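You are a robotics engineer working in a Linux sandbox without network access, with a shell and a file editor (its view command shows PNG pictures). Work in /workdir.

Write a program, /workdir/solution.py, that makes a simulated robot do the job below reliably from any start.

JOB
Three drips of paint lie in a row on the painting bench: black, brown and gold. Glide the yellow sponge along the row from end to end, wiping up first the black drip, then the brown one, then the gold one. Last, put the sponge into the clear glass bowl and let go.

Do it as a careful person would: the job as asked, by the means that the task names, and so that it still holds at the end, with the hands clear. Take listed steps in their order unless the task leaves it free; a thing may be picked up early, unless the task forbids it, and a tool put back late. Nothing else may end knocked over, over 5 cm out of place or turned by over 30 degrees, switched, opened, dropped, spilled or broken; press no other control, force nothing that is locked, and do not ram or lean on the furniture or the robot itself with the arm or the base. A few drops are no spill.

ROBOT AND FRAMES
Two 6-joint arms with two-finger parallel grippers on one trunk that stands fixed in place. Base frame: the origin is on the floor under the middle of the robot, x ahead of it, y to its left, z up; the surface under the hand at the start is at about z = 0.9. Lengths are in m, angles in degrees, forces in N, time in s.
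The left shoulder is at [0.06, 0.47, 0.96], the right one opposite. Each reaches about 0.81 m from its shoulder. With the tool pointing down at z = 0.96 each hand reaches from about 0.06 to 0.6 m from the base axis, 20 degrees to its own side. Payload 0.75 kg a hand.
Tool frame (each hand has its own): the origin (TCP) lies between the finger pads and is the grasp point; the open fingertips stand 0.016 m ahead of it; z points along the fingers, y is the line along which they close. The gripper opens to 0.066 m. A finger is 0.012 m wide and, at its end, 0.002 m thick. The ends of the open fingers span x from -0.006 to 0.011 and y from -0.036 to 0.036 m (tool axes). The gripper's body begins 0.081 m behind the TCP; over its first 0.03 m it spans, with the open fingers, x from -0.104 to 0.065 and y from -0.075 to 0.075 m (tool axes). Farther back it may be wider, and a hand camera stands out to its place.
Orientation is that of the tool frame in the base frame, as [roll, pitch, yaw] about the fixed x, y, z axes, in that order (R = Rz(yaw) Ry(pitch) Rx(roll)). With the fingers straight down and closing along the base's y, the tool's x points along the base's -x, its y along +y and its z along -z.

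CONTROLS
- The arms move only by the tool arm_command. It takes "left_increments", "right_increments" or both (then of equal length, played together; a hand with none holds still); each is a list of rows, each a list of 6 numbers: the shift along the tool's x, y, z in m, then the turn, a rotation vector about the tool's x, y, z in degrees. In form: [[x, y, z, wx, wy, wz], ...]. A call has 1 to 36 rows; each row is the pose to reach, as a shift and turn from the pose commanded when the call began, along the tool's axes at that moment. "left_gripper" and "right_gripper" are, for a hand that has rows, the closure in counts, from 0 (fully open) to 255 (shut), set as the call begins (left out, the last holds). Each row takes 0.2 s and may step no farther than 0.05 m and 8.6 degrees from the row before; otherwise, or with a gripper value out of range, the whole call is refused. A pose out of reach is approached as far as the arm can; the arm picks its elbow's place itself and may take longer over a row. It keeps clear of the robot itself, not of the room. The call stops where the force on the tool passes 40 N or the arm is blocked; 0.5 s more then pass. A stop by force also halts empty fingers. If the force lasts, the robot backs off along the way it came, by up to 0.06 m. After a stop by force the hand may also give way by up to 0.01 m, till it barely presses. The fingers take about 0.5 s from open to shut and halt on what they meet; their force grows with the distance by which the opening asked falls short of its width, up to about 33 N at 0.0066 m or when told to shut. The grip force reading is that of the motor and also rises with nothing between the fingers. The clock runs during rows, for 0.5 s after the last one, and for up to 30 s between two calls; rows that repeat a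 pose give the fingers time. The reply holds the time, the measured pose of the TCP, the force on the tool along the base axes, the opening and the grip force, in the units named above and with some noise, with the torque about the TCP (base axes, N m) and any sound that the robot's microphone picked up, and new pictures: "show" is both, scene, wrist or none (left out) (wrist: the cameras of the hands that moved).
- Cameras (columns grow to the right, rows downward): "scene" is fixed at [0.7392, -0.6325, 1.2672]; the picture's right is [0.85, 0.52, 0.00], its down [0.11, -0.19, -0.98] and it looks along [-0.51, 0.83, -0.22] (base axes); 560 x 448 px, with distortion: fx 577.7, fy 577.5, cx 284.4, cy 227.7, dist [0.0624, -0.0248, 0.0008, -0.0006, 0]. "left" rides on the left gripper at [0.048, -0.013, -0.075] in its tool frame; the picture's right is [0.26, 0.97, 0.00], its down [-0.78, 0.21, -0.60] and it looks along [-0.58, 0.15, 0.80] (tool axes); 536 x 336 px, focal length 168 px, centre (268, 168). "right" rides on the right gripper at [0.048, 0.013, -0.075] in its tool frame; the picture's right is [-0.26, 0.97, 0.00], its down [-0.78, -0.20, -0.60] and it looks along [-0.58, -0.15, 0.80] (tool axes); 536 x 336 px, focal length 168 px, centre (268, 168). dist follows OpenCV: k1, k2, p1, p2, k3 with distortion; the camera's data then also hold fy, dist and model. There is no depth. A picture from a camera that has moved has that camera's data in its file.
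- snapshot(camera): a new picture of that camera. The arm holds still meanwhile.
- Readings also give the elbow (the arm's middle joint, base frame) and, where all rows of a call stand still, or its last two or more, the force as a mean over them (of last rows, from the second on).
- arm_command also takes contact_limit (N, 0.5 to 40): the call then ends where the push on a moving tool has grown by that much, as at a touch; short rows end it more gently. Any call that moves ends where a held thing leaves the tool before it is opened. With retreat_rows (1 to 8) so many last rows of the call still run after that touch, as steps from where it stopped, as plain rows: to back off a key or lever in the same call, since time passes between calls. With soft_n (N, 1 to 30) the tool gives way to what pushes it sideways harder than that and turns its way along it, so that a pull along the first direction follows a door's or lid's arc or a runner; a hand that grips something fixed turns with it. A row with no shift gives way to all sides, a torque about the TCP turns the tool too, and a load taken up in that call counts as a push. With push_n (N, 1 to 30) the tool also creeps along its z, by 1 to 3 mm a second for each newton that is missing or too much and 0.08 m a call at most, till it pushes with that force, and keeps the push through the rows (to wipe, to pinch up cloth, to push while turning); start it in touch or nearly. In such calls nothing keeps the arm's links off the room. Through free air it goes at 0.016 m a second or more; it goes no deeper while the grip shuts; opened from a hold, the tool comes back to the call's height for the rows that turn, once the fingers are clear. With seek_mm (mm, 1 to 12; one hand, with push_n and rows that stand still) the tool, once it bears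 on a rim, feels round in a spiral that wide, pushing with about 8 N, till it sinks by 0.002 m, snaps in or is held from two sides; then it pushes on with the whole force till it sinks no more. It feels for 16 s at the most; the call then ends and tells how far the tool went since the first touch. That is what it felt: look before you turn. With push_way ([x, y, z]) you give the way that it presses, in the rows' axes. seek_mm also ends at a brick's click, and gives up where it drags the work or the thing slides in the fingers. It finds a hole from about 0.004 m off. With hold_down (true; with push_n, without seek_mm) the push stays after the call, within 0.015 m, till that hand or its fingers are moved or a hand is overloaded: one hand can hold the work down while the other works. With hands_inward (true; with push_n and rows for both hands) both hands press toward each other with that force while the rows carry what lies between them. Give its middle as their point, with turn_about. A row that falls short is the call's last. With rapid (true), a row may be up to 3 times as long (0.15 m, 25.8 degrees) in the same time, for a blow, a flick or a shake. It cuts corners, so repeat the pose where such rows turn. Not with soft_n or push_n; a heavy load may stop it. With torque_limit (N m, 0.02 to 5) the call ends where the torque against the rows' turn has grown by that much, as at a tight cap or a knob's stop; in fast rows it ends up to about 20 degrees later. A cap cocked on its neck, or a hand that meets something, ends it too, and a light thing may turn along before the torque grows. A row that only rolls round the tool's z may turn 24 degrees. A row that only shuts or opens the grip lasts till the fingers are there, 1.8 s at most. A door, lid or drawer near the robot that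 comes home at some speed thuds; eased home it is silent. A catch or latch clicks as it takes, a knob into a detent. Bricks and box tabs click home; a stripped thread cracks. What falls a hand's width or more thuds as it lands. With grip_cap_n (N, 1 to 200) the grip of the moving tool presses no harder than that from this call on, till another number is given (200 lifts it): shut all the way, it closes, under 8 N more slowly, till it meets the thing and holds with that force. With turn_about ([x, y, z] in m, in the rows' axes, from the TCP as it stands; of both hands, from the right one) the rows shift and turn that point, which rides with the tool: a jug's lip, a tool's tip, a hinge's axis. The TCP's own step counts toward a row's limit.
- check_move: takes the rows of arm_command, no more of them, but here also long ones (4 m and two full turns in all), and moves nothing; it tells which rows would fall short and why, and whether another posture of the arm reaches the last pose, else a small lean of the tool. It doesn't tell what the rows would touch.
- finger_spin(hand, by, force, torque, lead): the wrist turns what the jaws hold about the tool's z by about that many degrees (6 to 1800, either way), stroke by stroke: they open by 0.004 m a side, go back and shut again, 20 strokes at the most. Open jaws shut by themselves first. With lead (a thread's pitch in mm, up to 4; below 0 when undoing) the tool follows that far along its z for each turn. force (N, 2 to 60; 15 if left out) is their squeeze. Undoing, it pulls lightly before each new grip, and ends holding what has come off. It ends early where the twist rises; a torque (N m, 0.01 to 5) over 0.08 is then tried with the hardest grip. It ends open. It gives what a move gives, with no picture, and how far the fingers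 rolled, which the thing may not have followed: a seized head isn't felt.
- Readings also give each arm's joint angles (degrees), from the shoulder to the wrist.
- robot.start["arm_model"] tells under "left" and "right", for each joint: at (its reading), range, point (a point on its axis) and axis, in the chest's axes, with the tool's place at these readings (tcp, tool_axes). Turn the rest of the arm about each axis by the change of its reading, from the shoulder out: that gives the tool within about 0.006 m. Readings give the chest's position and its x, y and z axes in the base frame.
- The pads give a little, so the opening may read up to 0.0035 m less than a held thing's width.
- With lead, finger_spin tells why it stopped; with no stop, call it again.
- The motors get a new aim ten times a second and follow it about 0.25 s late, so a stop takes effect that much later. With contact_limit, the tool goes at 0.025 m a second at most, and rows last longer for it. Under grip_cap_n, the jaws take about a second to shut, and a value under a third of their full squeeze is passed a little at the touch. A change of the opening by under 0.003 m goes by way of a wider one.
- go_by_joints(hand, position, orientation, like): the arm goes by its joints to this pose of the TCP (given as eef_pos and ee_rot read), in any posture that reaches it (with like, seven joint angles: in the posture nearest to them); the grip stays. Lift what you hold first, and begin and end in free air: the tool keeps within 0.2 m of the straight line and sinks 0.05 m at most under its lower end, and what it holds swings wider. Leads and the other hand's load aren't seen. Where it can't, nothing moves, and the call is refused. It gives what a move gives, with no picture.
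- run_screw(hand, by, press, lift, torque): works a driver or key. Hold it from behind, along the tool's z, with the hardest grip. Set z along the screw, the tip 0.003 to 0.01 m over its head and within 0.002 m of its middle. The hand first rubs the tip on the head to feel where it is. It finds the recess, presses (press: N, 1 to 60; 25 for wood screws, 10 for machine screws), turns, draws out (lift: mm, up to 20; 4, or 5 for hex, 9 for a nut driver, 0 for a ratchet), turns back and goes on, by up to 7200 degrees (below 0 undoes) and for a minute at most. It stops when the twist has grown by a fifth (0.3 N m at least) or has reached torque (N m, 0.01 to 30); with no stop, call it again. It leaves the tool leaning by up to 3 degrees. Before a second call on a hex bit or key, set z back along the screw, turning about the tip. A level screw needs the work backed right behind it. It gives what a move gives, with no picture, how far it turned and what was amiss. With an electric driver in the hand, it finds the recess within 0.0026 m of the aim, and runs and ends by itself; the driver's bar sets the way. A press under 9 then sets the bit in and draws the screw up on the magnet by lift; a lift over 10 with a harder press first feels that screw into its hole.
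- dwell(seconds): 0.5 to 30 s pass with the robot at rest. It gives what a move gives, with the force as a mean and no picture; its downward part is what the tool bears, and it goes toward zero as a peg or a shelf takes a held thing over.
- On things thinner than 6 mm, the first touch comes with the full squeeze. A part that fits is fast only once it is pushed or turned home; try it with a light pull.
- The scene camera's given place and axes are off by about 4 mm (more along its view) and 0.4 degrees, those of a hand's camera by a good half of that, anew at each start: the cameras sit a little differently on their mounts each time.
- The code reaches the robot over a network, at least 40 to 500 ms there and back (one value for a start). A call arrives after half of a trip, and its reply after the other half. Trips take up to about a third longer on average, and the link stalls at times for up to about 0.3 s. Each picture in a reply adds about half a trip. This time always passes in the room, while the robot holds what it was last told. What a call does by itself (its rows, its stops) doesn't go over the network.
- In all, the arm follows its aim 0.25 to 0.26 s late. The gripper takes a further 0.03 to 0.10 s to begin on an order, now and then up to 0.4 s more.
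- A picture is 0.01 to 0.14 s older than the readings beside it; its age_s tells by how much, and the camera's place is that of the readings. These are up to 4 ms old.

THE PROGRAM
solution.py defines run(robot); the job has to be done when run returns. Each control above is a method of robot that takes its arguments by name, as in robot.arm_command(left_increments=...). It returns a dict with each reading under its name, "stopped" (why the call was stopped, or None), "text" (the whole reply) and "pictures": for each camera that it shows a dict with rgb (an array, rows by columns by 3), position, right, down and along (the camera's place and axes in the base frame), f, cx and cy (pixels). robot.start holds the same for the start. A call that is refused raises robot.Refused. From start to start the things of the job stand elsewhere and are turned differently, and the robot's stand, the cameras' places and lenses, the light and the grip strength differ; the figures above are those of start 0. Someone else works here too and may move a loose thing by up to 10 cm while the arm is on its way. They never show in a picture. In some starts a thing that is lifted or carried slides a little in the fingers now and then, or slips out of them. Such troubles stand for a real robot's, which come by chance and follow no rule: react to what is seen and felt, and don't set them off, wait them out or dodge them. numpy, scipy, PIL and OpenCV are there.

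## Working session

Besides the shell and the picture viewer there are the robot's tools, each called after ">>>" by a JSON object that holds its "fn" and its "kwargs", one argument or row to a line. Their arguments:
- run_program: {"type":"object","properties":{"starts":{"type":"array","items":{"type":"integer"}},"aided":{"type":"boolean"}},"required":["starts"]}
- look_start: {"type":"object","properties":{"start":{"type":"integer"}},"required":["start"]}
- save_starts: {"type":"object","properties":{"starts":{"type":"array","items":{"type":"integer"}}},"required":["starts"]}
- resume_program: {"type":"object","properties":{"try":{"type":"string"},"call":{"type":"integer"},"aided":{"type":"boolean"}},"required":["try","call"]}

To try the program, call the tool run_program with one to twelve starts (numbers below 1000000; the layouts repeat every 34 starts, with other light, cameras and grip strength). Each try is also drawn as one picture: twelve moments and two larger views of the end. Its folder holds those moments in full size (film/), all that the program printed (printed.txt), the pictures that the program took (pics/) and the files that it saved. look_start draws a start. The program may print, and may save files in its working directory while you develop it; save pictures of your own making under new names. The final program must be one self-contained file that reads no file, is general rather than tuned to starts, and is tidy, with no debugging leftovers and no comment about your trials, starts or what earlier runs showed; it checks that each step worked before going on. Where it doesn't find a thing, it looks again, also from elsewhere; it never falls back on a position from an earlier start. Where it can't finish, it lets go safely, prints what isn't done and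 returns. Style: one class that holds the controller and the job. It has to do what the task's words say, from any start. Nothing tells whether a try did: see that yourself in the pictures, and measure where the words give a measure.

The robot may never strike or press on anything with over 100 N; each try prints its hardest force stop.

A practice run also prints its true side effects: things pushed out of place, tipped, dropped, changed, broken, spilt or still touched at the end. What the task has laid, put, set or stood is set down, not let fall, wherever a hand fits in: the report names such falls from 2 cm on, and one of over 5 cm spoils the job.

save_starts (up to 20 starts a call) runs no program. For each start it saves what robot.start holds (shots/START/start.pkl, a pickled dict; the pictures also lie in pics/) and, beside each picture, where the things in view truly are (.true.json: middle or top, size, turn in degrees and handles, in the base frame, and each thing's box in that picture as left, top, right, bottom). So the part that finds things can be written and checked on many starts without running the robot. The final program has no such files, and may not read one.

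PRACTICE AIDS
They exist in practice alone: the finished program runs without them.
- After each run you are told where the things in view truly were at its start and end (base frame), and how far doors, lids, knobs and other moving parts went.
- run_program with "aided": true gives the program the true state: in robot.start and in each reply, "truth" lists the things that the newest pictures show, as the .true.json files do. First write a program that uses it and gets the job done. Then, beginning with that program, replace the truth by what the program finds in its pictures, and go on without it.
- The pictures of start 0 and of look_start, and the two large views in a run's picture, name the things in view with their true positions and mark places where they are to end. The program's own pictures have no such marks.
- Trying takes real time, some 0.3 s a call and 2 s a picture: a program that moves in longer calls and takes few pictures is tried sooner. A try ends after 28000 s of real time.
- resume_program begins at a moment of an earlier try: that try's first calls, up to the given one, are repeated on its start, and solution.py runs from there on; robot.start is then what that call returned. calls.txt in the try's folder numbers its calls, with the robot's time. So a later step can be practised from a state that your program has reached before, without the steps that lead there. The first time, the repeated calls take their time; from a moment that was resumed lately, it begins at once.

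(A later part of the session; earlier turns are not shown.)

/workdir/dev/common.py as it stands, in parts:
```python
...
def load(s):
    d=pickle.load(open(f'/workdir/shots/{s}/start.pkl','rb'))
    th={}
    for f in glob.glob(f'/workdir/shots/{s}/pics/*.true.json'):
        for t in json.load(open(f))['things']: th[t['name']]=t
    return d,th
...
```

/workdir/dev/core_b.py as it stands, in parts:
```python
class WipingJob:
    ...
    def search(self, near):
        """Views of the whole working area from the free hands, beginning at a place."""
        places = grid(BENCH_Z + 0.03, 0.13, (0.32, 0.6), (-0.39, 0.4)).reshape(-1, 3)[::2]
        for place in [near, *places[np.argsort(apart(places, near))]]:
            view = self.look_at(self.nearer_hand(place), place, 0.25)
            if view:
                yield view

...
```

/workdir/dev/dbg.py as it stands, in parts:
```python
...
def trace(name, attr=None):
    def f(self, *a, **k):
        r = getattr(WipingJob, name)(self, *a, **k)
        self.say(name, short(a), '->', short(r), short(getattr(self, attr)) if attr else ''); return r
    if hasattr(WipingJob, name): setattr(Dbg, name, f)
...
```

```bash
cd /workdir/dev; sed -n 480,700p core_b.py; cat dbg.py; cat ed.py; cat t41.py; cat tr; ls
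```

```text
            self.settle(hand, self.above(hand, (position + 0.015 * UP, axes), BENCH_Z, WRIST_REACH), 0.005)
            return np.full(2, not rides_along(view, self.look(hand)))
        tips, half = self.fingertips(hand, seen), np.array(seen.size) / 2
        loose = seen.size == SPONGE_ON_EDGE or (abs(tips.mean(0)) > half + 0.005)[:2].any()
        return loose | (tips[:, 2] > half[2] + 0.001)

    def let_go(self, hand, lean, sponge):
        """Open and take the fingers off a sponge that lies about so.

        Its edge may catch on a fingertip. On the bench the hand rolls off it. In the bowl, whose wall
        holds the sponge back, it first rubs to and fro as it rises. A sponge that comes along is set back.
        """
        self.set_jaws(hand, JAWS_OPEN)
        rolled = {way: self.grip_pose(sponge.centre, sponge.axes, lean, roll=17 * way) for way in (1, -1)}
        ways = [way for way in rolled if self.reaches(hand, *rolled[way])] or list(rolled)
        ways = [way for way in ways if self.clears_bowl(*rolled[way], 0.005)] or ways
        if apart(sponge.centre, self.bowl) < RIM_RADIUS:
            ways = [0, 0, *ways]
        for way in islice(cycle(ways), 10):
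            self.sponge = sponge
            if not (self.sight_sponge(hand) < 0.04 and self.sponge.axes[2, 2] > 0.98):
                self.sponge = sponge
            self.steer(hand, lean, way, ROLL_OUT if way else RUB_OFF)
            if self.free_fingertips(hand).any():
                self.steer(hand, lean, way, SLIP_OFF if way else SLIP_OFF[-1:])
                if self.free_fingertips(hand).all():
                    return
            self.steer(hand, lean, way, ROLL_BACK)
        self.busy_hands.remove(hand)    # it stays where it is, so as not to carry the sponge off
        raise RuntimeError("the sponge clings to the fingers")

    def release(self):
        """Take the pressure off the held sponge and let go of it."""
        hold, self.hold = self.hold, None
        position, axes = self.pose(hold.hand)
        level = turn("z", bearing((axes @ hold.axes.T)[:, 0]))
        centre = self.sponge_last = position - level @ hold.offset
        for rise in (0.004, 0.008):
            self.move(hold.hand, (position + rise * UP, axes))
        self.let_go(hold.hand, hold.lean, Record(centre=centre, axes=level, size=hold.size))

    def hand_over(self, grips):
        """Set the held sponge down where one of these grips can take it."""
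        if self.touch_down(*self.plan_handover(grips)):
            self.release()

    def fetch(self, grips):
        """Get the sponge into one of these (hand, lean) grips, moving it within reach first if need be."""
        for _ in range(8):
            if not self.sponge:
                self.locate_sponge()
            place, yaw = self.sponge.centre, bearing(self.sponge.axes[:, 0])
            any_grip = [(hand, lean) for lean in LEANS for hand in SIDE]
            choices = ((grips, 0.025), (grips, 0.005), (any_grip, 0.025), (any_grip, -0.01))
            grip = next(filter(None, (self.plan_grip(choice, place, yaw, gap) for choice, gap in choices)), None)
            if not grip:
                raise RuntimeError("neither hand can get at the sponge")
            if self.pick(*grip):
                if grip[:2] in grips:
                    return
                self.hand_over(grips)
        raise RuntimeError("the sponge could not be gripped")

    # ------------------------------------------------------------ the job

    def glide(self):
        """One stroke over the whole row, pressing all the way; tell whether it got to the end."""
        hand = self.hold.hand
        self.watch_scene()
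        strokes = (self.plan_stroke(hand, self.hold.lean, *margins) for margins in STROKE_MARGINS[1:])
        stroke = next(filter(None, strokes), None)
        if not stroke or not self.touch_down(*stroke[0]):
            return False
        for stops in (stroke[1:2], stroke[2:], stroke[-1:]):
            lift = self.pose(hand)[0][2] - self.held_pose(*stops[0])[0][2]
            self.move(hand, *(self.held_pose(*stop, lift) for stop in stops), pace=0.33, push_n=PRESS_N)
            if not self.holding():
                return False
        return apart(self.pose(hand)[0], self.held_pose(*stroke[-1])[0]) < 0.02

    def wipe_row(self):
        for _ in range(5):
            grips = self.wiping_grips()
            if not grips:
                raise RuntimeError("neither hand reaches along the whole row")
            self.fetch(grips)
            whole = self.glide()
            if self.hold:
                hand = self.hold.hand
                self.hand_over(self.bowl_grips() if whole else self.wiping_grips())
                self.park(hand)
            if whole and self.row_is_clean():
                return
        raise RuntimeError("the row did not come clean")

    def bowl_grips(self):
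        return [(self.nearer_hand(self.bowl), lean) for lean in (0, 10, 20)]

    def sight_rim(self, hand):
        """A view from a hand near the bowl, and the rim's middle as it shows there (or None)."""
        view = self.look(hand)
        for reach, support in ((0.018, 0.12), (0.14, 0.25)):
            for rim in find_rims(view, *(self.bowl[:2, None] + [-reach, reach])):
                if rim.support > support and rim.clarity > 0.7:
                    return view, rim.centre
        return view, None

    def lower_into_bowl(self):
        """Carry the sponge over the bowl and lower it, by sight, onto the bowl's wall; tell whether it got there."""
        hand, size = self.hold.hand, self.hold.size
        self.watch_scene()
        heading = bearing(self.bowl - self.shoulders[hand])

        def aim(height, aside=0.0):
            """The pose with the sponge's underside so high over the rim."""
            place = self.bowl - aside * SIDE[hand] * turn("z", heading)[:, 1]
            return self.held_pose(place, heading, place[2] + height + size[2] / 2 - self.hold.z)

        def sees_rim():
            if not self.holding():
                return False
            view, rim = self.sight_rim(hand)
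            self.note_slide(view)
            if rim is not None:
                self.bowl = rim
            return rim is not None

        def centre_at(height):
            for _ in range(4):
                if not (self.move(hand, aim(height)) and sees_rim()):
                    return False
                if apart(self.pose(hand)[0], aim(height)[0]) < 0.003:
                    return True
            return False

        # From right above, the sponge hides most of the rim, so the first look is from beside it.
        for aside in (0.07, -0.07, 0.1):
            if (self.holding() and self.travel(hand, aim(0.045, aside)) and sees_rim() and self.move(hand, aim(0.035))
                    and centre_at(0.015) and self.move(hand, aim(0.003)) and centre_at(-0.012)):
                return all(self.move(hand, aim(-depth)) for depth in (0.03, 0.045, SEAT_DEPTH)) and self.holding()
        return False

    def sponge_in_bowl(self, hand):
        """Whether this hand, from above, sees the sponge within the rim."""
        view, rim = self.sight_rim(hand)
        if rim is None:
            return False
        green, yellow, dark = colour_masks(view["rgb"])
        inside = project(view, rim + np.array([circle(radius, 24) for radius in (0.01, 0.02, 0.03, 0.04)]))
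        return sample(green | yellow, inside).sum() > 0.25 * sample(~dark, inside).sum()

    def put_in_bowl(self):
        for _ in range(5):
            if not self.hold:
                self.fetch(self.bowl_grips())
            hand = self.hold.hand
            if self.lower_into_bowl():
                self.release()
            if self.holding():
                self.hand_over(self.bowl_grips())
            elif self.sponge_in_bowl(hand):
                self.park(hand)
                return
            self.park(hand)
            self.locate_bowl()
            self.locate_sponge()
        raise RuntimeError("the sponge did not go into the bowl")

    def survey(self):
        self.locate_row()
        for drip in self.row:
            self.bare |= apart(self.bench_cells, drip) < 0.05
        self.bowl = find_bowl(self.first_view)
        if self.bowl is None:
            self.locate_bowl()
        self.sponge = find_sponge(self.first_view)
        self.sponge_last = self.sponge.centre if self.sponge else 2 * self.row[0] - self.row[2]

    def give_up(self):
        """Set a held sponge down and take the hands away."""
        if self.hold:
            position, axes = self.pose(self.hold.hand)
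            if self.touch_down(position, bearing(axes[:, 1]) - 90):
                self.release()
        for hand in SIDE:
            self.park(hand)

    def run(self):
        undone = ["wiping up the drips", "putting the sponge into the bowl"]
        try:
            self.survey()
            for step in (self.wipe_row, self.put_in_bowl):
                step()
                undone.pop(0)
        except (RuntimeError, self.robot.Refused) as trouble:
            print(f"Not done: {' and '.join(undone)} ({trouble}).")
            self.give_up()


def run(robot):
    WipingJob(robot).run()


import pickle, time
np.set_printoptions(precision=3, suppress=True, linewidth=200)
class Dbg(WipingJob):
    def __init__(self, robot):
        self.log = [('start', robot.start)]; self.lines = []
        super().__init__(robot)
    def say(self, *a):
        self.lines.append(f"[{len(self.log)-1} {self.readings['time_s']}] " + ' '.join(map(str, a)))
    def truth(self, name):
        for x in self.log[-1][1].get('truth', []):
            if name in x['name']: return x['centre']
        return ''
    def call(self, control, **k):
        o = super().call(control, **k); self.log.append((control, o)); o['args'] = k
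        if control == 'arm_command':
            h = 'left' if 'left_increments' in k else 'right'
            self.say('  .', h[0], len(k[h + '_increments']), 'P' if 'push_n' in k else '', o[h + '_eef_pos'], o[h + '_ee_rot'], 'F', o[h + '_contact_force'], o[h + '_width'], o[h + '_grip_force'], self.truth('sponge'))
            b = self.truth('glass')
            if b and b != getattr(self, 'tb', None): self.tb = b; self.say('TRUE BOWL', b)
            extra = [l for l in o['text'].split('\n') if not l.startswith(('left_', 'right_', 'chest', 'time_s', 'left joints', 'right joints', 'stops so far'))]
            if extra or o['stopped']: self.say('!!', o['stopped'] or extra)
        elif control == 'snapshot':
            o['pose'] = {h: self.pose(h) for h in SIDE}; o['mounts'] = dict(self.mounts)
        return o
    def move(self, hand, *w, **k):
        r = super().move(hand, *w, **k)
        if not k.get('push_n'):
            e = self.pose(hand)[0] - w[-1][0]; self.log[-1][1]['miss'] = e
            if np.linalg.norm(e) > 0.008: self.say('miss', (e * 1000).round())
        return r
def short(x):
    if isinstance(x, Record):
        return '{' + ' '.join(f'{k}={short(Rotation.from_matrix(v).as_euler("xyz", degrees=True).round(1) if k == "axes" else v)}' for k, v in vars(x).items() if k != 'size' or v != SPONGE_FLAT) + '}'
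    if isinstance(x, dict): return 'view'
    if isinstance(x, (list, tuple)): return '(' + ','.join(short(v) for v in x[:4]) + ('..)' if len(x) > 4 else ')')
    if isinstance(x, float): return f'{x:.3f}'
    return str(x).replace('\n', '')
def trace(name, attr=None):
    def f(self, *a, **k):
        r = getattr(WipingJob, name)(self, *a, **k)
        self.say(name, short(a), '->', short(r), short(getattr(self, attr)) if attr else ''); return r
    if hasattr(WipingJob, name): setattr(Dbg, name, f)
for n in 'wiping_grips plan_handover sight_sponge pick glide row_is_clean look_at let_go touch_down sight_rim sponge_in_bowl free_fingertips astride note_slide lower_into_bowl'.split(): trace(n)
trace('locate_row', 'row'); trace('locate_bowl', 'bowl'); trace('survey', 'bowl'); trace('watch_scene', 'bowl'); trace('locate_sponge', 'sponge')
class Replay:
    def __init__(self, robot, folder, n):
        self.real = robot; self.Refused = robot.Refused
        self.old = pickle.load(open(f'/workdir/runs/{folder}/log.pkl', 'rb'))[:n + 1]; self.start = self.old.pop(0)[1]
    def __getattr__(self, name):
        def f(**k):
            if not self.old: return getattr(self.real, name)(**k)
            n, o = self.old.pop(0); assert n == name, (n, name); return o
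        return f
def run(robot):
    j = Dbg(Replay(robot, *REPLAY) if 'REPLAY' in globals() else robot)
    try: (EXP(j) if 'EXP' in globals() else j.run())
    finally:
        open('trace.txt', 'w').write('\n'.join(j.lines) + '\n'); pickle.dump(j.log, open('log.pkl', 'wb'))
import re
def sub(path, old, new):
    s=open(path).read(); assert s.count(old)==1,(s.count(old),old); open(path,'w').write(s.replace(old,new))
def func(path, name, new):
    """replace a whole def (method or function)"""
    s=open(path).read()
    m=re.search(r'^( *)def %s\(.*?(?=^\1(?:def |@|# ---)|^(?:def |class |# ---)|\Z)'%name, s, re.S|re.M); assert m,name
    tail=m.group(0)[len(m.group(0).rstrip('\n')):]
    open(path,'w').write(s[:m.start()]+(new.strip('\n')+tail if new.strip() else '')+s[m.end():])
# one-line digest per start
import sys,re,glob,numpy as np
for n in sys.argv[1:]:
  for f in sorted(glob.glob(f'/workdir/runs/{int(n):03d}_*/trace.txt')):
    out=[]; P=[]; held=False; top=0
    for l in open(f):
        m=re.search(r'\. (.) \d+ (P?) ?\[([-\d., ]+)\]',l)
        if m:
            z=float(m.group(3).split(',')[2]); top=max(top,z)
            if m.group(2): P.append(z)
            last=z
        elif '] pick' in l: a=l.split('(')[1].split(','); out.append(f" {a[0][0]}{a[1]}{'' if 'True' in l else 'X'}"); z0=last; top=0
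        elif 'astride' in l and 'False' in l: out.append('a')
        elif 'touch_down' in l: out.append('^' if top>1.02 else '_'); top=0
        elif '] glide' in l: out.append(f"G{(min(P or [z0])-z0)*1000:.0f}{'' if 'True' in l else 'X'}"); P=[]; top=0
        elif 'free_fingertips' in l: out.append(str(l.count('True')))
        elif 'left the tool' in l: out.append('~')
        elif 'passed its limit' in l: out.append('!')
        elif '!!' in l: out.append('?')
        elif 'lower_into' in l: out.append('B' if 'True' in l else 'BX')
        elif 'row_is_clean' in l: out.append('C' if 'True' in l else 'CX')
        elif 'sponge_in_bowl' in l: out.append('I' if 'True' in l else 'IX')
        elif 'look_at' in l: out.append('o')
        elif 'locate_sponge' in l: out.append('S')
    print(re.search(r'start(\d+)',f).group(1)+':'+''.join(out))
#!/bin/bash
# tr RUN START FROM TO [nomoves]
f=$(printf "/workdir/runs/%03d_start%s/trace.txt" $1 $2)
grep -v 'stops so far' $f | awk -F'[][ ]' -v a=${3:-0} -v b=${4:-9999} '$2>=a && $2<=b' | { if [ -n "$5" ]; then grep -v '   \. ' | grep -v 'sight_sponge.*{' | grep -v watch_scene; else cat; fi; } | sed 's/, /,/g; s/  */ /g; s/\[ /[/g; s/centre=//; s/axes=//; s/error=//; s/sight_sponge ([^)]*) ->/SS/; s/^\[\([0-9]*\) [0-9.]*\]/\1/' | cut -c1-150
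base.py
bowl.npy
common.py
core_a.py
core_a.v1
core_a.v2
core_a.v3
core_a.v4
core_b.py
core_b.v1
core_b.v2
core_b.v3
core_b.v4
dbg.py
e1.py
e10.py
e11.py
e12.py
e13.py
e14.py
e2.py
e3.py
e4.py
e5.py
e6.py
e7.py
e8.py
e9.py
ed.py
moves.pkl
sh.py
show.py
t1.py
t10.py
t11.py
t12.py
t13.py
t14.py
t15.py
t16.py
t17.py
t18.py
t19.py
t2.py
t20.py
t21.py
t22.py
t23.py
t24.py
t25.py
t26.py
t27.py
t28.py
t29.py
t3.py
t30.py
t31.py
t32.py
t33.py
t34.py
t35.py
t36.py
t37.py
t38.py
t39.py
t4.py
t40.py
t41.py
t42.py
t43.py
t44.py
t5.py
t6.py
t7.py
t8.py
t9.py
tr
vis.py
```

```bash
cd /workdir/dev; cat t44.py; cat t24.py; cat sh.py; diff core_a.py core_a.py.v4; ls /workdir; ls /workdir/tries 2>/dev/null | tail -20
```

```text
# bowl finding in all logged scene views and high hand views
from t24 import *
from common import pics,load
import glob
from multiprocessing import Pool
def one(f):
    m=re.search(r'(\d+)_start(\d+)',f); r=f'{int(m.group(1))}/{m.group(2)}'; L=runlog(r); out=[]
    b=np.array([t['centre'] for t in L[0][1]['truth'] if 'glass' in t['name']][0])
    for i,c,p,o in pics(r,0):
        if c=='scene':
            out.append('/'.join(f'{apart(q,b)*100:.0f}' for q in find_bowls(p)) or '-')
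    runlog.cache_clear()
    return r+': '+' '.join(out)
with Pool(2) as p: print(' | '.join(p.map(one,sorted(glob.glob('/workdir/runs/02[058]_*/trace.txt')+glob.glob('/workdir/runs/030_*/trace.txt')))))
import sys,re,time
from common import runlog
exec(open('core_a.py').read())
np.set_printoptions(precision=3,suppress=True,linewidth=200)
def view_of(r,i):
    o=runlog(r)[i][1]; (c,p),=o['pictures'].items()
    return dict(carried(o['mounts'][c],*o['pose'][c]),rgb=p['rgb']) if c in SIDE else p
if __name__=='__main__':
  for s in sys.argv[2:]:
    r=f'{sys.argv[1]}/{s}'; bowl=None
    for l in open(f'/workdir/runs/{int(sys.argv[1]):03d}_start{s}/trace.txt'):
        m=re.search(r'(watch_scene|locate_bowl|sight_rim).*\[([-\d. ]+)\]',l)
        if 'sight_rim' in l:
            i=int(l[1:].split()[0]); v=view_of(r,i); t=time.time()
            R=find_rims(v,*(bowl[:2,None]+[-.018,.018])); ok=[q for q in R if q.support>.12 and q.clarity>.7]; q=(ok or R)[0]
            print(s,i,'OLD' if m else '---','NEW' if ok else '---',((q.centre-bowl)*1000).round(),'%.2f %.2f'%(q.support,q.clarity),end=' | ')
        if m: bowl=np.array(m.group(2).split(),float)
    print()
# sh.py cols scale 17/9:16,17 17/20:20
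import sys
from common import *
ims=[]
for a in sys.argv[3:]:
    r,ids=a.split(':')
    for i in ids.split(','):
        for c,p in runlog(r)[int(i)][1]['pictures'].items(): ims.append(label(p['rgb'][-336:],f'{r}:{i}{c[0]}'))
sheet(ims,int(sys.argv[1]),'/workdir/out/a.png',float(sys.argv[2]))
__pycache__
dev
out
pics
runs
shots
solution.py
start0diff: core_a.py.v4: No such file or directory
```

```bash
cd /workdir/dev; cat common.py; diff core_a.py core_a.v4; ls /workdir/runs | tail -14; ls /workdir/runs/030_start36; ./tr 30 36 0 9999 q | head -70
```

```text
import pickle, json, glob, numpy as np, cv2
def load(s):
    d=pickle.load(open(f'/workdir/shots/{s}/start.pkl','rb'))
    th={}
    for f in glob.glob(f'/workdir/shots/{s}/pics/*.true.json'):
        for t in json.load(open(f))['things']: th[t['name']]=t
    return d,th
def sheet(ims,cols,path,scale=1):
    h=max(i.shape[0] for i in ims); w=max(i.shape[1] for i in ims)
    rows=(len(ims)+cols-1)//cols
    S=np.zeros((rows*h,cols*w,3),np.uint8)
    for k,i in enumerate(ims):
        if i.ndim==2: i=np.dstack([i]*3)
        S[k//cols*h:k//cols*h+i.shape[0],k%cols*w:k%cols*w+i.shape[1]]=i
    if scale!=1: S=cv2.resize(S,None,fx=scale,fy=scale,interpolation=cv2.INTER_AREA if scale<1 else cv2.INTER_CUBIC)
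    cv2.imwrite(path,S[...,::-1])
def label(i,t):
    i=np.ascontiguousarray(i).copy(); cv2.putText(i,str(t),(5,22),0,0.7,(255,0,255),2); return i
def project(p,P):
    P=np.asarray(P,float); d=P-p['position']
    z=d@p['along']; x=d@p['right']/z; y=d@p['down']/z
    if 'dist' in p:
        k1,k2,p1,p2,k3=p['dist']; r2=x*x+y*y; g=1+k1*r2+k2*r2*r2+k3*r2**3
        x,y=x*g+2*p1*x*y+p2*(r2+2*x*x), y*g+p1*(r2+2*y*y)+2*p2*x*y
        z=np.where(r2>1.2,-1,z)
    u=p['f']*x+p['cx']; v=p.get('fy',p['f'])*y+p['cy']
    u=np.where(z>0,u,-1e4); v=np.where(z>0,v,-1e4)
    return np.stack([u,v],-1)
def top(p,z=0.9,x0=0.15,x1=0.75,y0=-0.55,y1=0.55,res=0.002):
    xs=np.arange(x1,x0,-res); ys=np.arange(y1,y0,-res)
    X,Y=np.meshgrid(xs,ys,indexing='ij')
    uv=project(p,np.stack([X,Y,np.full_like(X,z)],-1)).astype(np.float32)-0.5
    return cv2.remap(p['rgb'],uv[...,0],uv[...,1],cv2.INTER_LINEAR),X,Y
import functools
@functools.cache
def runlog(r):
    n,_,st=str(r).partition('/')
    f=glob.glob(f'/workdir/runs/{int(n):03d}_start{st or "*"}/log.pkl')[0]
    return pickle.load(open(f,'rb'))
def pics(r,skip=1):
    return [(i,c,p,o) for i,(n,o) in enumerate(runlog(r)) if i>=skip for c,p in o.get('pictures',{}).items()]
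359,362c359
<     """Thin bright rings like the bowl's rim with their middle in this area, clearest first.
< 
<     A ring's centre is reckoned from the rim's size, its place from the rim's height.
<     """
---
>     """Thin bright rings of the size and height of the bowl's rim with their middle in this area, clearest first."""
390,391c387
<         rims.append(Record(centre=centre, place=on_plane(view, project(view, centre), RIM_Z)[0],
<                            support=support[best], clarity=support[best] / max(seen, 0.01)))
---
>         rims.append(Record(centre=centre, support=support[best], clarity=support[best] / max(seen, 0.01)))
395,397c391,392
< def find_bowls(view):
<     """The middles of what may be the bowl's rim, clearest first: rings under which the bench shows, greyed."""
<     bowls = []
---
> def find_bowl(view):
>     """The middle of the bowl's rim: a ring over a patch where the bench shows through, greyed."""
401c396,397
<         foot = grid(BENCH_Z + 0.015, 0.008, (-0.028, 0.03), (-0.028, 0.03)) + rim.place * [1, 1, 0]
---
>         centre = on_plane(view, project(view, rim.centre), RIM_Z)[0]
>         foot = grid(BENCH_Z + 0.015, 0.008, (-0.028, 0.03), (-0.028, 0.03)) + centre * [1, 1, 0]
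403,405c399,401
<         if -0.45 < light < 0.05 and -0.115 < red < -0.012 and -0.03 < blue < 0.04 and stands_on_bench(view, rim.place):
<             bowls.append(rim.place)
<     return bowls
---
>         if -0.45 < light < 0.05 and -0.115 < red < -0.012 and -0.03 < blue < 0.04 and stands_on_bench(view, centre):
>             return centre
>     return None
029_start16
029_start28
030_start11
030_start16
030_start27
030_start33
030_start34
030_start36
030_start38
030_start39
030_start43
030_start54
030_start56
030_start69
calls.txt
film
film.png
log.pkl
pics
printed.txt
solution.py
trace.txt
0 locate_row () -> None [[0.507 0.149 0.9 ] [0.507 0.057 0.9 ] [0.507 -0.033 0.9 ]]
0 survey () -> None [0.441 -0.184 0.979]
0 wiping_grips () -> ((left,35),(left,40),(left,45),(left,50)) 
1 TRUE BOWL [0.43,-0.193,0.94]
5 SS 0.021 
8 SS 0.003 
15 SS 0.012 
15 astride (left) -> True 
19 pick (left,35,40.668,-1) -> True 
26 touch_down ([0.506 0.219 0.9 ],-61.999) -> True 
30 glide () -> True 
30 plan_handover (((right,0),(right,10),(right,20))) -> ([0.375 -0.05 0.9 ],-61.925) 
31 miss [-14. -13. -30.]
34 miss [-0. -1. 11.]
37 touch_down ([0.375 -0.05 0.9 ],-61.925) -> True 
42 SS 0.002 
47 free_fingertips (left) -> [False True] 
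51 free_fingertips (left) -> [True True] 
51 let_go (left,35,{[0.374 -0.051 0.922] [0. 0. -62.4]}) -> None 
55 row_is_clean () -> True 
57 miss [1. 1. -11.]
58 miss [-0. 2. -8.]
59 SS 0.024 
60 miss [-2. -1. 8.]
62 SS 0.001 
69 SS 0.012 
69 astride (right) -> True 
70 miss [0. -1. -13.]
73 pick (right,0,118.134,-1) -> True 
78 sight_rim (right) -> (view,None) 
78 note_slide (view) -> -0.000 
81 sight_rim (right) -> (view,None) 
81 note_slide (view) -> -0.000 
84 sight_rim (right) -> (view,None) 
84 note_slide (view) -> -0.000 
84 lower_into_bowl () -> False 
84 plan_handover (((right,0),(right,10),(right,20))) -> ([0.4 -0.25 0.9 ],112.693) 
86 TRUE BOWL [0.46,-0.189,0.955]
86 miss [2. 2. 8.]
87 TRUE BOWL [0.456,-0.193,0.958]
88 TRUE BOWL [0.457,-0.192,0.958]
89 TRUE BOWL [0.457,-0.191,0.958]
89 touch_down ([0.4 -0.25 0.9 ],112.693) -> True 
90 TRUE BOWL [0.457,-0.192,0.958]
91 TRUE BOWL [0.458,-0.191,0.958]
94 SS 0.004 
96 TRUE BOWL [0.463,-0.186,0.958]
97 TRUE BOWL [0.464,-0.186,0.958]
98 TRUE BOWL [0.468,-0.184,0.958]
99 free_fingertips (right) -> [False False] 
100 TRUE BOWL [0.462,-0.188,0.958]
101 TRUE BOWL [0.456,-0.191,0.958]
102 TRUE BOWL [0.457,-0.192,0.958]
103 SS 0.010 
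104 TRUE BOWL [0.46,-0.189,0.958]
105 TRUE BOWL [0.466,-0.184,0.958]
106 TRUE BOWL [0.471,-0.179,0.956]
107 TRUE BOWL [0.473,-0.176,0.955]
108 free_fingertips (right) -> [False False] 
109 TRUE BOWL [0.476,-0.172,0.957]
110 TRUE BOWL [0.47,-0.178,0.958]
111 TRUE BOWL [0.466,-0.182,0.958]
112 SS 0.007 
113 TRUE BOWL [0.464,-0.185,0.957]
114 TRUE BOWL [0.466,-0.183,0.958]
115 TRUE BOWL [0.472,-0.175,0.959]
116 TRUE BOWL [0.506,-0.134,0.941]
117 free_fingertips (right) -> [False False] 
118 TRUE BOWL [0.506,-0.133,0.94]
121 SS 0.006 
```

View /workdir/start0/pics/000_scene.png

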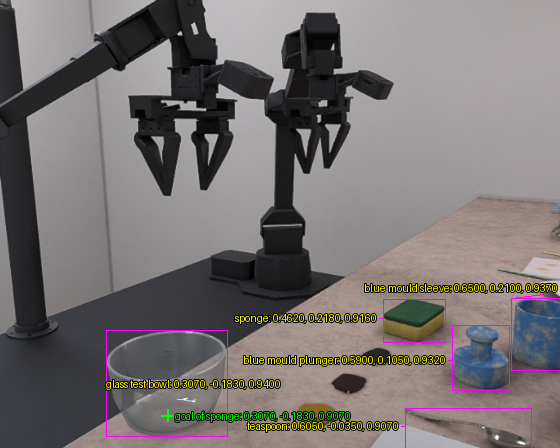

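```bash
cd /workdir/dev; grep watch_scene /workdir/runs/030_start36/trace.txt | head; python3 sh.py 2 1 30/36:20,55,74,78; time python3 t44.py
```

```text
[20 25.6] watch_scene () -> view [ 0.441 -0.184  0.979]
[55 82.2] watch_scene () -> view [ 0.44  -0.183  0.979]
[74 108.7] watch_scene () -> view [ 0.441 -0.38   0.979]
20/1: 1 1 1 1 1 | 20/2: 1 1 1 1 1 1 1 | 20/26: 1 1 1 1 | 20/29: 0 0 0 0 0 | 20/3: 1 1 1 1 | 20/5: 0 0 0 0 | 20/6: 0 0 0 0 | 20/7: 0 0 0 0 | 20/8: 0 0 0 0 | 20/9: 1 1 1 1 1 | 25/10: 2 | 25/11: 1 1 1 | 25/12: 1 1 1 1 | 25/13: 2 2 - - | 25/14: 3 3 - - - | 25/15: 1 1 1 1 | 25/16: 1 1 1 2 | 25/17: 2 2 2 2 2 | 25/18: 3/13 3 14/3 - | 25/19: 1 1 1 1 | 28/10: 2 2 2 2 | 28/11: 1 1 1 1 2 | 28/18: 3/13 3 3/13 - | 28/21: 1 1 - - | 28/23: 0 0 0 0 | 28/24: 3 3 3 - | 28/25: 3 3 - 3 - | 28/27: 1 1 1 1 1 1 1 | 28/28: 0 0 0 0 | 28/30: 1 1 1 1 | 28/31: 1 1 1 1 | 28/32: 1 1 1 1 | 30/11: 1 1 1 2 | 30/16: 1 1 1 2 | 30/27: 1 1 1 1 | 30/33: 2 2 2 2 - | 30/34: 2 2 2 - | 30/36: 1/18 1/19/17 1/17 19/17/1 | 30/38: 0 0 0 0 | 30/39: 3 2 2 2 | 30/43: 2 2 2 2 | 30/54: 0 0 0 0 | 30/56: 1 1 1 1 | 30/69: 1 1 1 1
real	0m31.924s
user	0m54.939s
sys	0m4.051s
```

View /workdir/out/a.png

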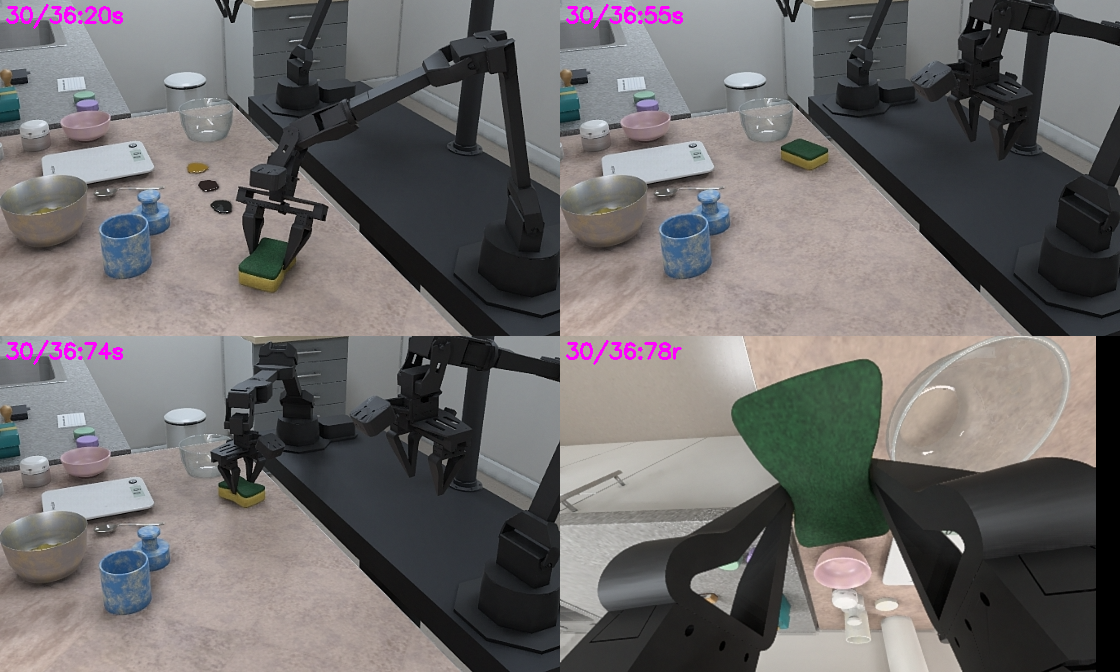

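```bash
cd /workdir/dev; ./tr 30 33 70 9999 q | tail -32; cat /workdir/runs/030_start33/printed.txt; cat > t45.py <<'E'
from common import *
for s in range(34):
    d,th=load(s)
    b=[t for n,t in th.items() if 'glass' in n][0]; sp=th['sponge']
    print(s,b['centre'][:2],sp['centre'][:2],end=' | ')
E
python3 t45.py; ./tr 30 39 15 45
```

```text
71 SS 0.011 
71 astride (right) -> True 
76 pick (right,0,123.035,-1) -> True 
81 sight_rim (right) -> (view,[0.421 -0.311 0.965]) 
81 note_slide (view) -> -0.001 
84 sight_rim (right) -> (view,[0.421 -0.3 0.983]) 
84 note_slide (view) -> -0.000 
86 sight_rim (right) -> (view,[0.419 -0.3 0.981]) 
86 note_slide (view) -> 0.000 
89 sight_rim (right) -> (view,[0.42 -0.3 0.982]) 
89 note_slide (view) -> 0.000 
92 lower_into_bowl () -> True 
97 SS 0.006 
108 free_fingertips (right) -> [True True] 
110 free_fingertips (right) -> [True True] 
110 let_go (right,0,{[0.42 -0.3 0.942] [0. 0. 24.8]}) -> None 
111 sight_rim (right) -> (view,None) 
111 sponge_in_bowl (right) -> False 
118 look_at (right,[0.42 -0.3 0.982],0.250) -> view 
121 look_at (right,[0.45 -0.26 0.93],0.250) -> view 
124 look_at (right,[0.32 -0.39 0.93],0.250) -> view 
127 look_at (right,[0.58 -0.39 0.93],0.250) -> view 
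130 look_at (right,[0.32 -0.13 0.93],0.250) -> view 
133 look_at (right,[0.58 -0.13 0.93],0.250) -> view 
136 miss [-2. -0. -8.]
138 look_at (left,[0.45 0. 0.93],0.250) -> view 
141 look_at (left,[0.32 0.13 0.93],0.250) -> view 
144 look_at (left,[0.58 0.13 0.93],0.250) -> view 
147 look_at (left,[0.45 0.26 0.93],0.250) -> view 
150 look_at (left,[0.32 0.39 0.93],0.250) -> view 
153 look_at (left,[0.58 0.39 0.93],0.250) -> view 
Not done: putting the sponge into the bowl (the glass bowl is nowhere to be seen).
0 [0.307, -0.183] [0.462, 0.218] | 1 [0.433, -0.32] [0.339, 0.24] | 2 [0.43, -0.193] [0.49, 0.38] | 3 [0.368, -0.177] [0.346, 0.296] | 4 [0.462, -0.312] [0.395, 0.254] | 5 [0.471, -0.233] [0.589, 0.321] | 6 [0.402, -0.381] [0.351, 0.188] | 7 [0.479, -0.341] [0.526, 0.282] | 8 [0.368, -0.232] [0.37, 0.371] | 9 [0.331, -0.284] [0.285, 0.113] | 10 [0.487, -0.303] [0.375, 0.096] | 11 [0.36, -0.165] [0.361, 0.352] | 12 [0.322, -0.305] [0.478, 0.314] | 13 [0.313, -0.235] [0.373, 0.339] | 14 [0.388, -0.218] [0.321, 0.199] | 15 [0.435, -0.377] [0.372, 0.213] | 16 [0.426, -0.284] [0.481, 0.275] | 17 [0.412, -0.284] [0.454, 0.348] | 18 [0.361, -0.349] [0.345, 0.217] | 19 [0.481, -0.347] [0.372, 0.267] | 20 [0.361, -0.345] [0.328, 0.255] | 21 [0.387, -0.269] [0.29, 0.205] | 22 [0.353, -0.124] [0.329, 0.201] | 23 [0.495, -0.31] [0.469, 0.351] | 24 [0.422, -0.335] [0.381, 0.256] | 25 [0.302, -0.182] [0.483, 0.3] | 26 [0.449, -0.395] [0.537, 0.265] | 27 [0.392, -0.234] [0.389, 0.401] | 28 [0.423, -0.287] [0.383, 0.255] | 29 [0.304, -0.222] [0.331, 0.168] | 30 [0.349, -0.206] [0.474, 0.342] | 31 [0.326, -0.168] [0.353, 0.324] | 32 [0.383, -0.32] [0.394, 0.269] | 33 [0.424, -0.3] [0.41, 0.269] | 15 SS 0.011 
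15 astride (left) -> True 
16 . l 1 [0.5952,0.336,0.934] [-172.4,43.0,132.5] F [8.6,0.0,-2.1] 0.0661 0.1 [0.594,0.324,0.916]
17 . l 1 [0.5957,0.3365,0.9321] [-172.7,43.0,132.7] F [21.7,0.9,-1.4] 0.0661 0.2 [0.595,0.324,0.916]
18 . l 1 [0.5948,0.3345,0.9336] [-172.9,43.1,132.4] F [20.2,-1.4,-5.0] 0.0661 0.0 [0.594,0.323,0.917]
19 . l 1 [0.5935,0.3335,0.9344] [-173.0,43.1,132.1] F [14.3,0.0,0.1] 0.0526 4.7 [0.592,0.322,0.917]
20 pick (left,40,303.435,1) -> True 
21 watch_scene () -> view [0.455 -0.251 0.979]
22 . l 2 [0.5929,0.3329,0.9682] [-172.7,43.2,132.5] F [-1.4,0.3,-10.2] 0.0512 4.4 [0.592,0.322,0.95]
23 . l 3 [0.5383,0.2623,0.9708] [-174.0,43.1,136.5] F [18.9,-3.5,-1.5] 0.0512 4.9 [0.538,0.251,0.955]
24 . l 1 [0.5368,0.2596,0.9672] [-173.9,43.7,136.1] F [2.7,-0.4,8.1] 0.0512 4.1 [0.537,0.248,0.951]
25 . l 1 [0.5372,0.2609,0.9493] [-173.2,43.0,137.3] F [3.4,0.1,6.6] 0.0512 4.8 [0.537,0.249,0.934]
26 . l 1 [0.5364,0.2592,0.9393] [-172.5,43.1,137.6] F [4.3,-0.2,7.3] 0.0512 4.4 [0.535,0.247,0.923]
27 . l 6 P [0.5363,0.259,0.9357] [-172.4,43.1,137.7] F [3.3,-1.0,7.2] 0.0512 4.2 [0.535,0.247,0.92]
27 touch_down ([0.543 0.254 0.9 ],-47.228) -> True 
28 . l 3 P [0.5365,0.2245,0.9323] [-172.9,43.1,137.3] F [-16.1,6.4,1.3] 0.0512 4.5 [0.536,0.213,0.917]
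29 . l 20 P [0.5455,-0.0218,0.9192] [-174.1,44.3,137.1] F [-18.1,22.3,6.7] 0.0514 4.9 [0.543,-0.035,0.915]
30 . l 1 P [0.5461,-0.0345,0.9188] [-174.2,44.4,137.0] F [-18.4,22.8,5.9] 0.0514 5.4 [0.544,-0.047,0.915]
31 . l 1 P [0.5376,-0.0381,0.9192] [-173.3,43.4,137.6] F [25.0,-17.6,9.6] 0.0515 5.9 [0.537,-0.052,0.915]
31 glide () -> True 
31 plan_handover (((right,0),(right,10),(right,20))) -> ([0.425 -0.075 0.9 ],-47.015) 
32 . l 2 [0.5233,-0.0482,0.9496] [-172.7,41.1,137.0] F [-12.0,14.0,-7.1] 0.0513 4.4 [0.523,-0.062,0.94]
32 miss [-14. -10. -20.]
33 . l 1 [0.5358,-0.0396,0.9547] [-173.5,42.0,136.9] F [-1.9,1.6,-7.4] 0.051 4.4 [0.535,-0.053,0.945]
33 miss [-2. -2. -15.]
34 . l 1 [0.538,-0.0385,0.9687] [-173.2,43.5,137.8] F [27.6,-28.3,3.0] 0.051 4.6 [0.538,-0.052,0.959]
35 . l 4 [0.5352,-0.0386,0.9747] [-173.2,44.0,137.8] F [-24.1,22.6,-5.8] 0.051 4.9 [0.535,-0.052,0.965]
35 !! stopped in row 2 (left hand): the force on the tool passed its limit at 40 N (the readings are from after the stop); the commanded pose is now t
35 miss [116. 30. 5.]
36 . l 4 [0.4225,-0.0684,0.9539] [-173.7,41.8,137.3] F [13.2,-20.2,-2.6] 0.051 5.3 [0.42,-0.083,0.945]
36 miss [4. 1. -16.]
37 . l 1 [0.42,-0.0683,0.9592] [-172.8,42.9,137.5] F [15.5,-23.6,0.0] 0.051 4.2 [0.418,-0.083,0.95]
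38 . l 1 [0.4189,-0.0692,0.9543] [-173.0,43.8,137.5] F [8.1,-11.2,5.0] 0.051 4.7 [0.416,-0.085,0.946]
39 . l 1 [0.4187,-0.07,0.9483] [-173.2,43.8,137.0] F [1.9,-5.1,6.5] 0.051 4.7 [0.416,-0.085,0.94]
39 miss [-0. -1. 9.]
40 . l 6 P [0.4183,-0.0706,0.9407] [-173.2,43.8,136.9] F [2.8,-3.7,6.8] 0.051 4.5 [0.415,-0.086,0.933]
41 . l 6 P [0.418,-0.0698,0.9343] [-173.2,43.7,136.8] F [3.7,-4.0,6.7] 0.051 4.5 [0.415,-0.085,0.926]
42 . l 6 P [0.418,-0.0702,0.9311] [-173.2,43.7,136.8] F [3.3,-3.8,7.1] 0.051 5.1 [0.415,-0.086,0.923]
42 touch_down ([0.425 -0.075 0.9 ],-47.015) -> True 
43 . l 1 [0.4174,-0.0703,0.9324] [-173.1,43.2,136.9] F [-9.9,15.2,-5.3] 0.051 4.7 [0.414,-0.086,0.924]
44 . l 1 [0.4188,-0.0697,0.9338] [-173.8,43.3,136.4] F [-0.5,1.0,-4.9] 0.051 5.1 [0.416,-0.085,0.925]
45 . l 1 [0.4191,-0.0699,0.9344] [-173.8,43.5,136.4] F [5.4,-8.0,-4.3] 0.0659 0.1 [0.418,-0.086,0.916]
```

```bash
cd /workdir/dev; cat > t46.py <<'E'
# touch-down sinks
import sys,re,glob,numpy as np
for f in sorted(glob.glob(f'/workdir/runs/{int(sys.argv[1]):03d}_*/trace.txt')):
    out=[]; last=None
    for l in open(f):
        m=re.search(r'\. (.) (\d+) (P?) ?\[([-\d., ]+)\].*?(\[[-\d., ]+\])? *$',l)
        if m:
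            z=float(m.group(4).split(',')[2]); t=eval(m.group(5))[2] if m.group(5) and not l.rstrip().endswith('F '+m.group(5)) else np.nan
            if m.group(3) and m.group(2)=='6': out.append(f'{(last-z)*1000:.1f}@{(t-.916)*1000:.0f}')
            last=z
        elif 'touch_down' in l: out.append('|')
    print(re.search(r'start(\d+)',f).group(1),' '.join(out))
E
python3 t46.py 30; python3 sh.py 2 1 30/33:111,118
```

```text
11 0.7@0 | 2.3@0 |
16 4.3@0 0.7@0 | 5.6@0 1.2@0 |
27 3.2@1 | 7.3@1 1.3@1 |
33 4.3@1 1.4@0 | 8.4@1 0.7@0 |
34 3.0@1 | 4.3@0 1.5@0 |
36 3.3@1 | 1.7@0 | 0.2@23 |
38 3.0@0 | 4.4@0 0.5@0 |
39 3.6@4 | 7.6@17 6.4@10 3.2@7 |
43 4.5@0 -0.1@0 | 0.9@0 |
54 4.7@3 2.9@0 | 9.7@1 1.1@0 |
56 2.3@0 | 1.1@0 |
69 3.8@2 | 12.2@1 2.9@0 |
```

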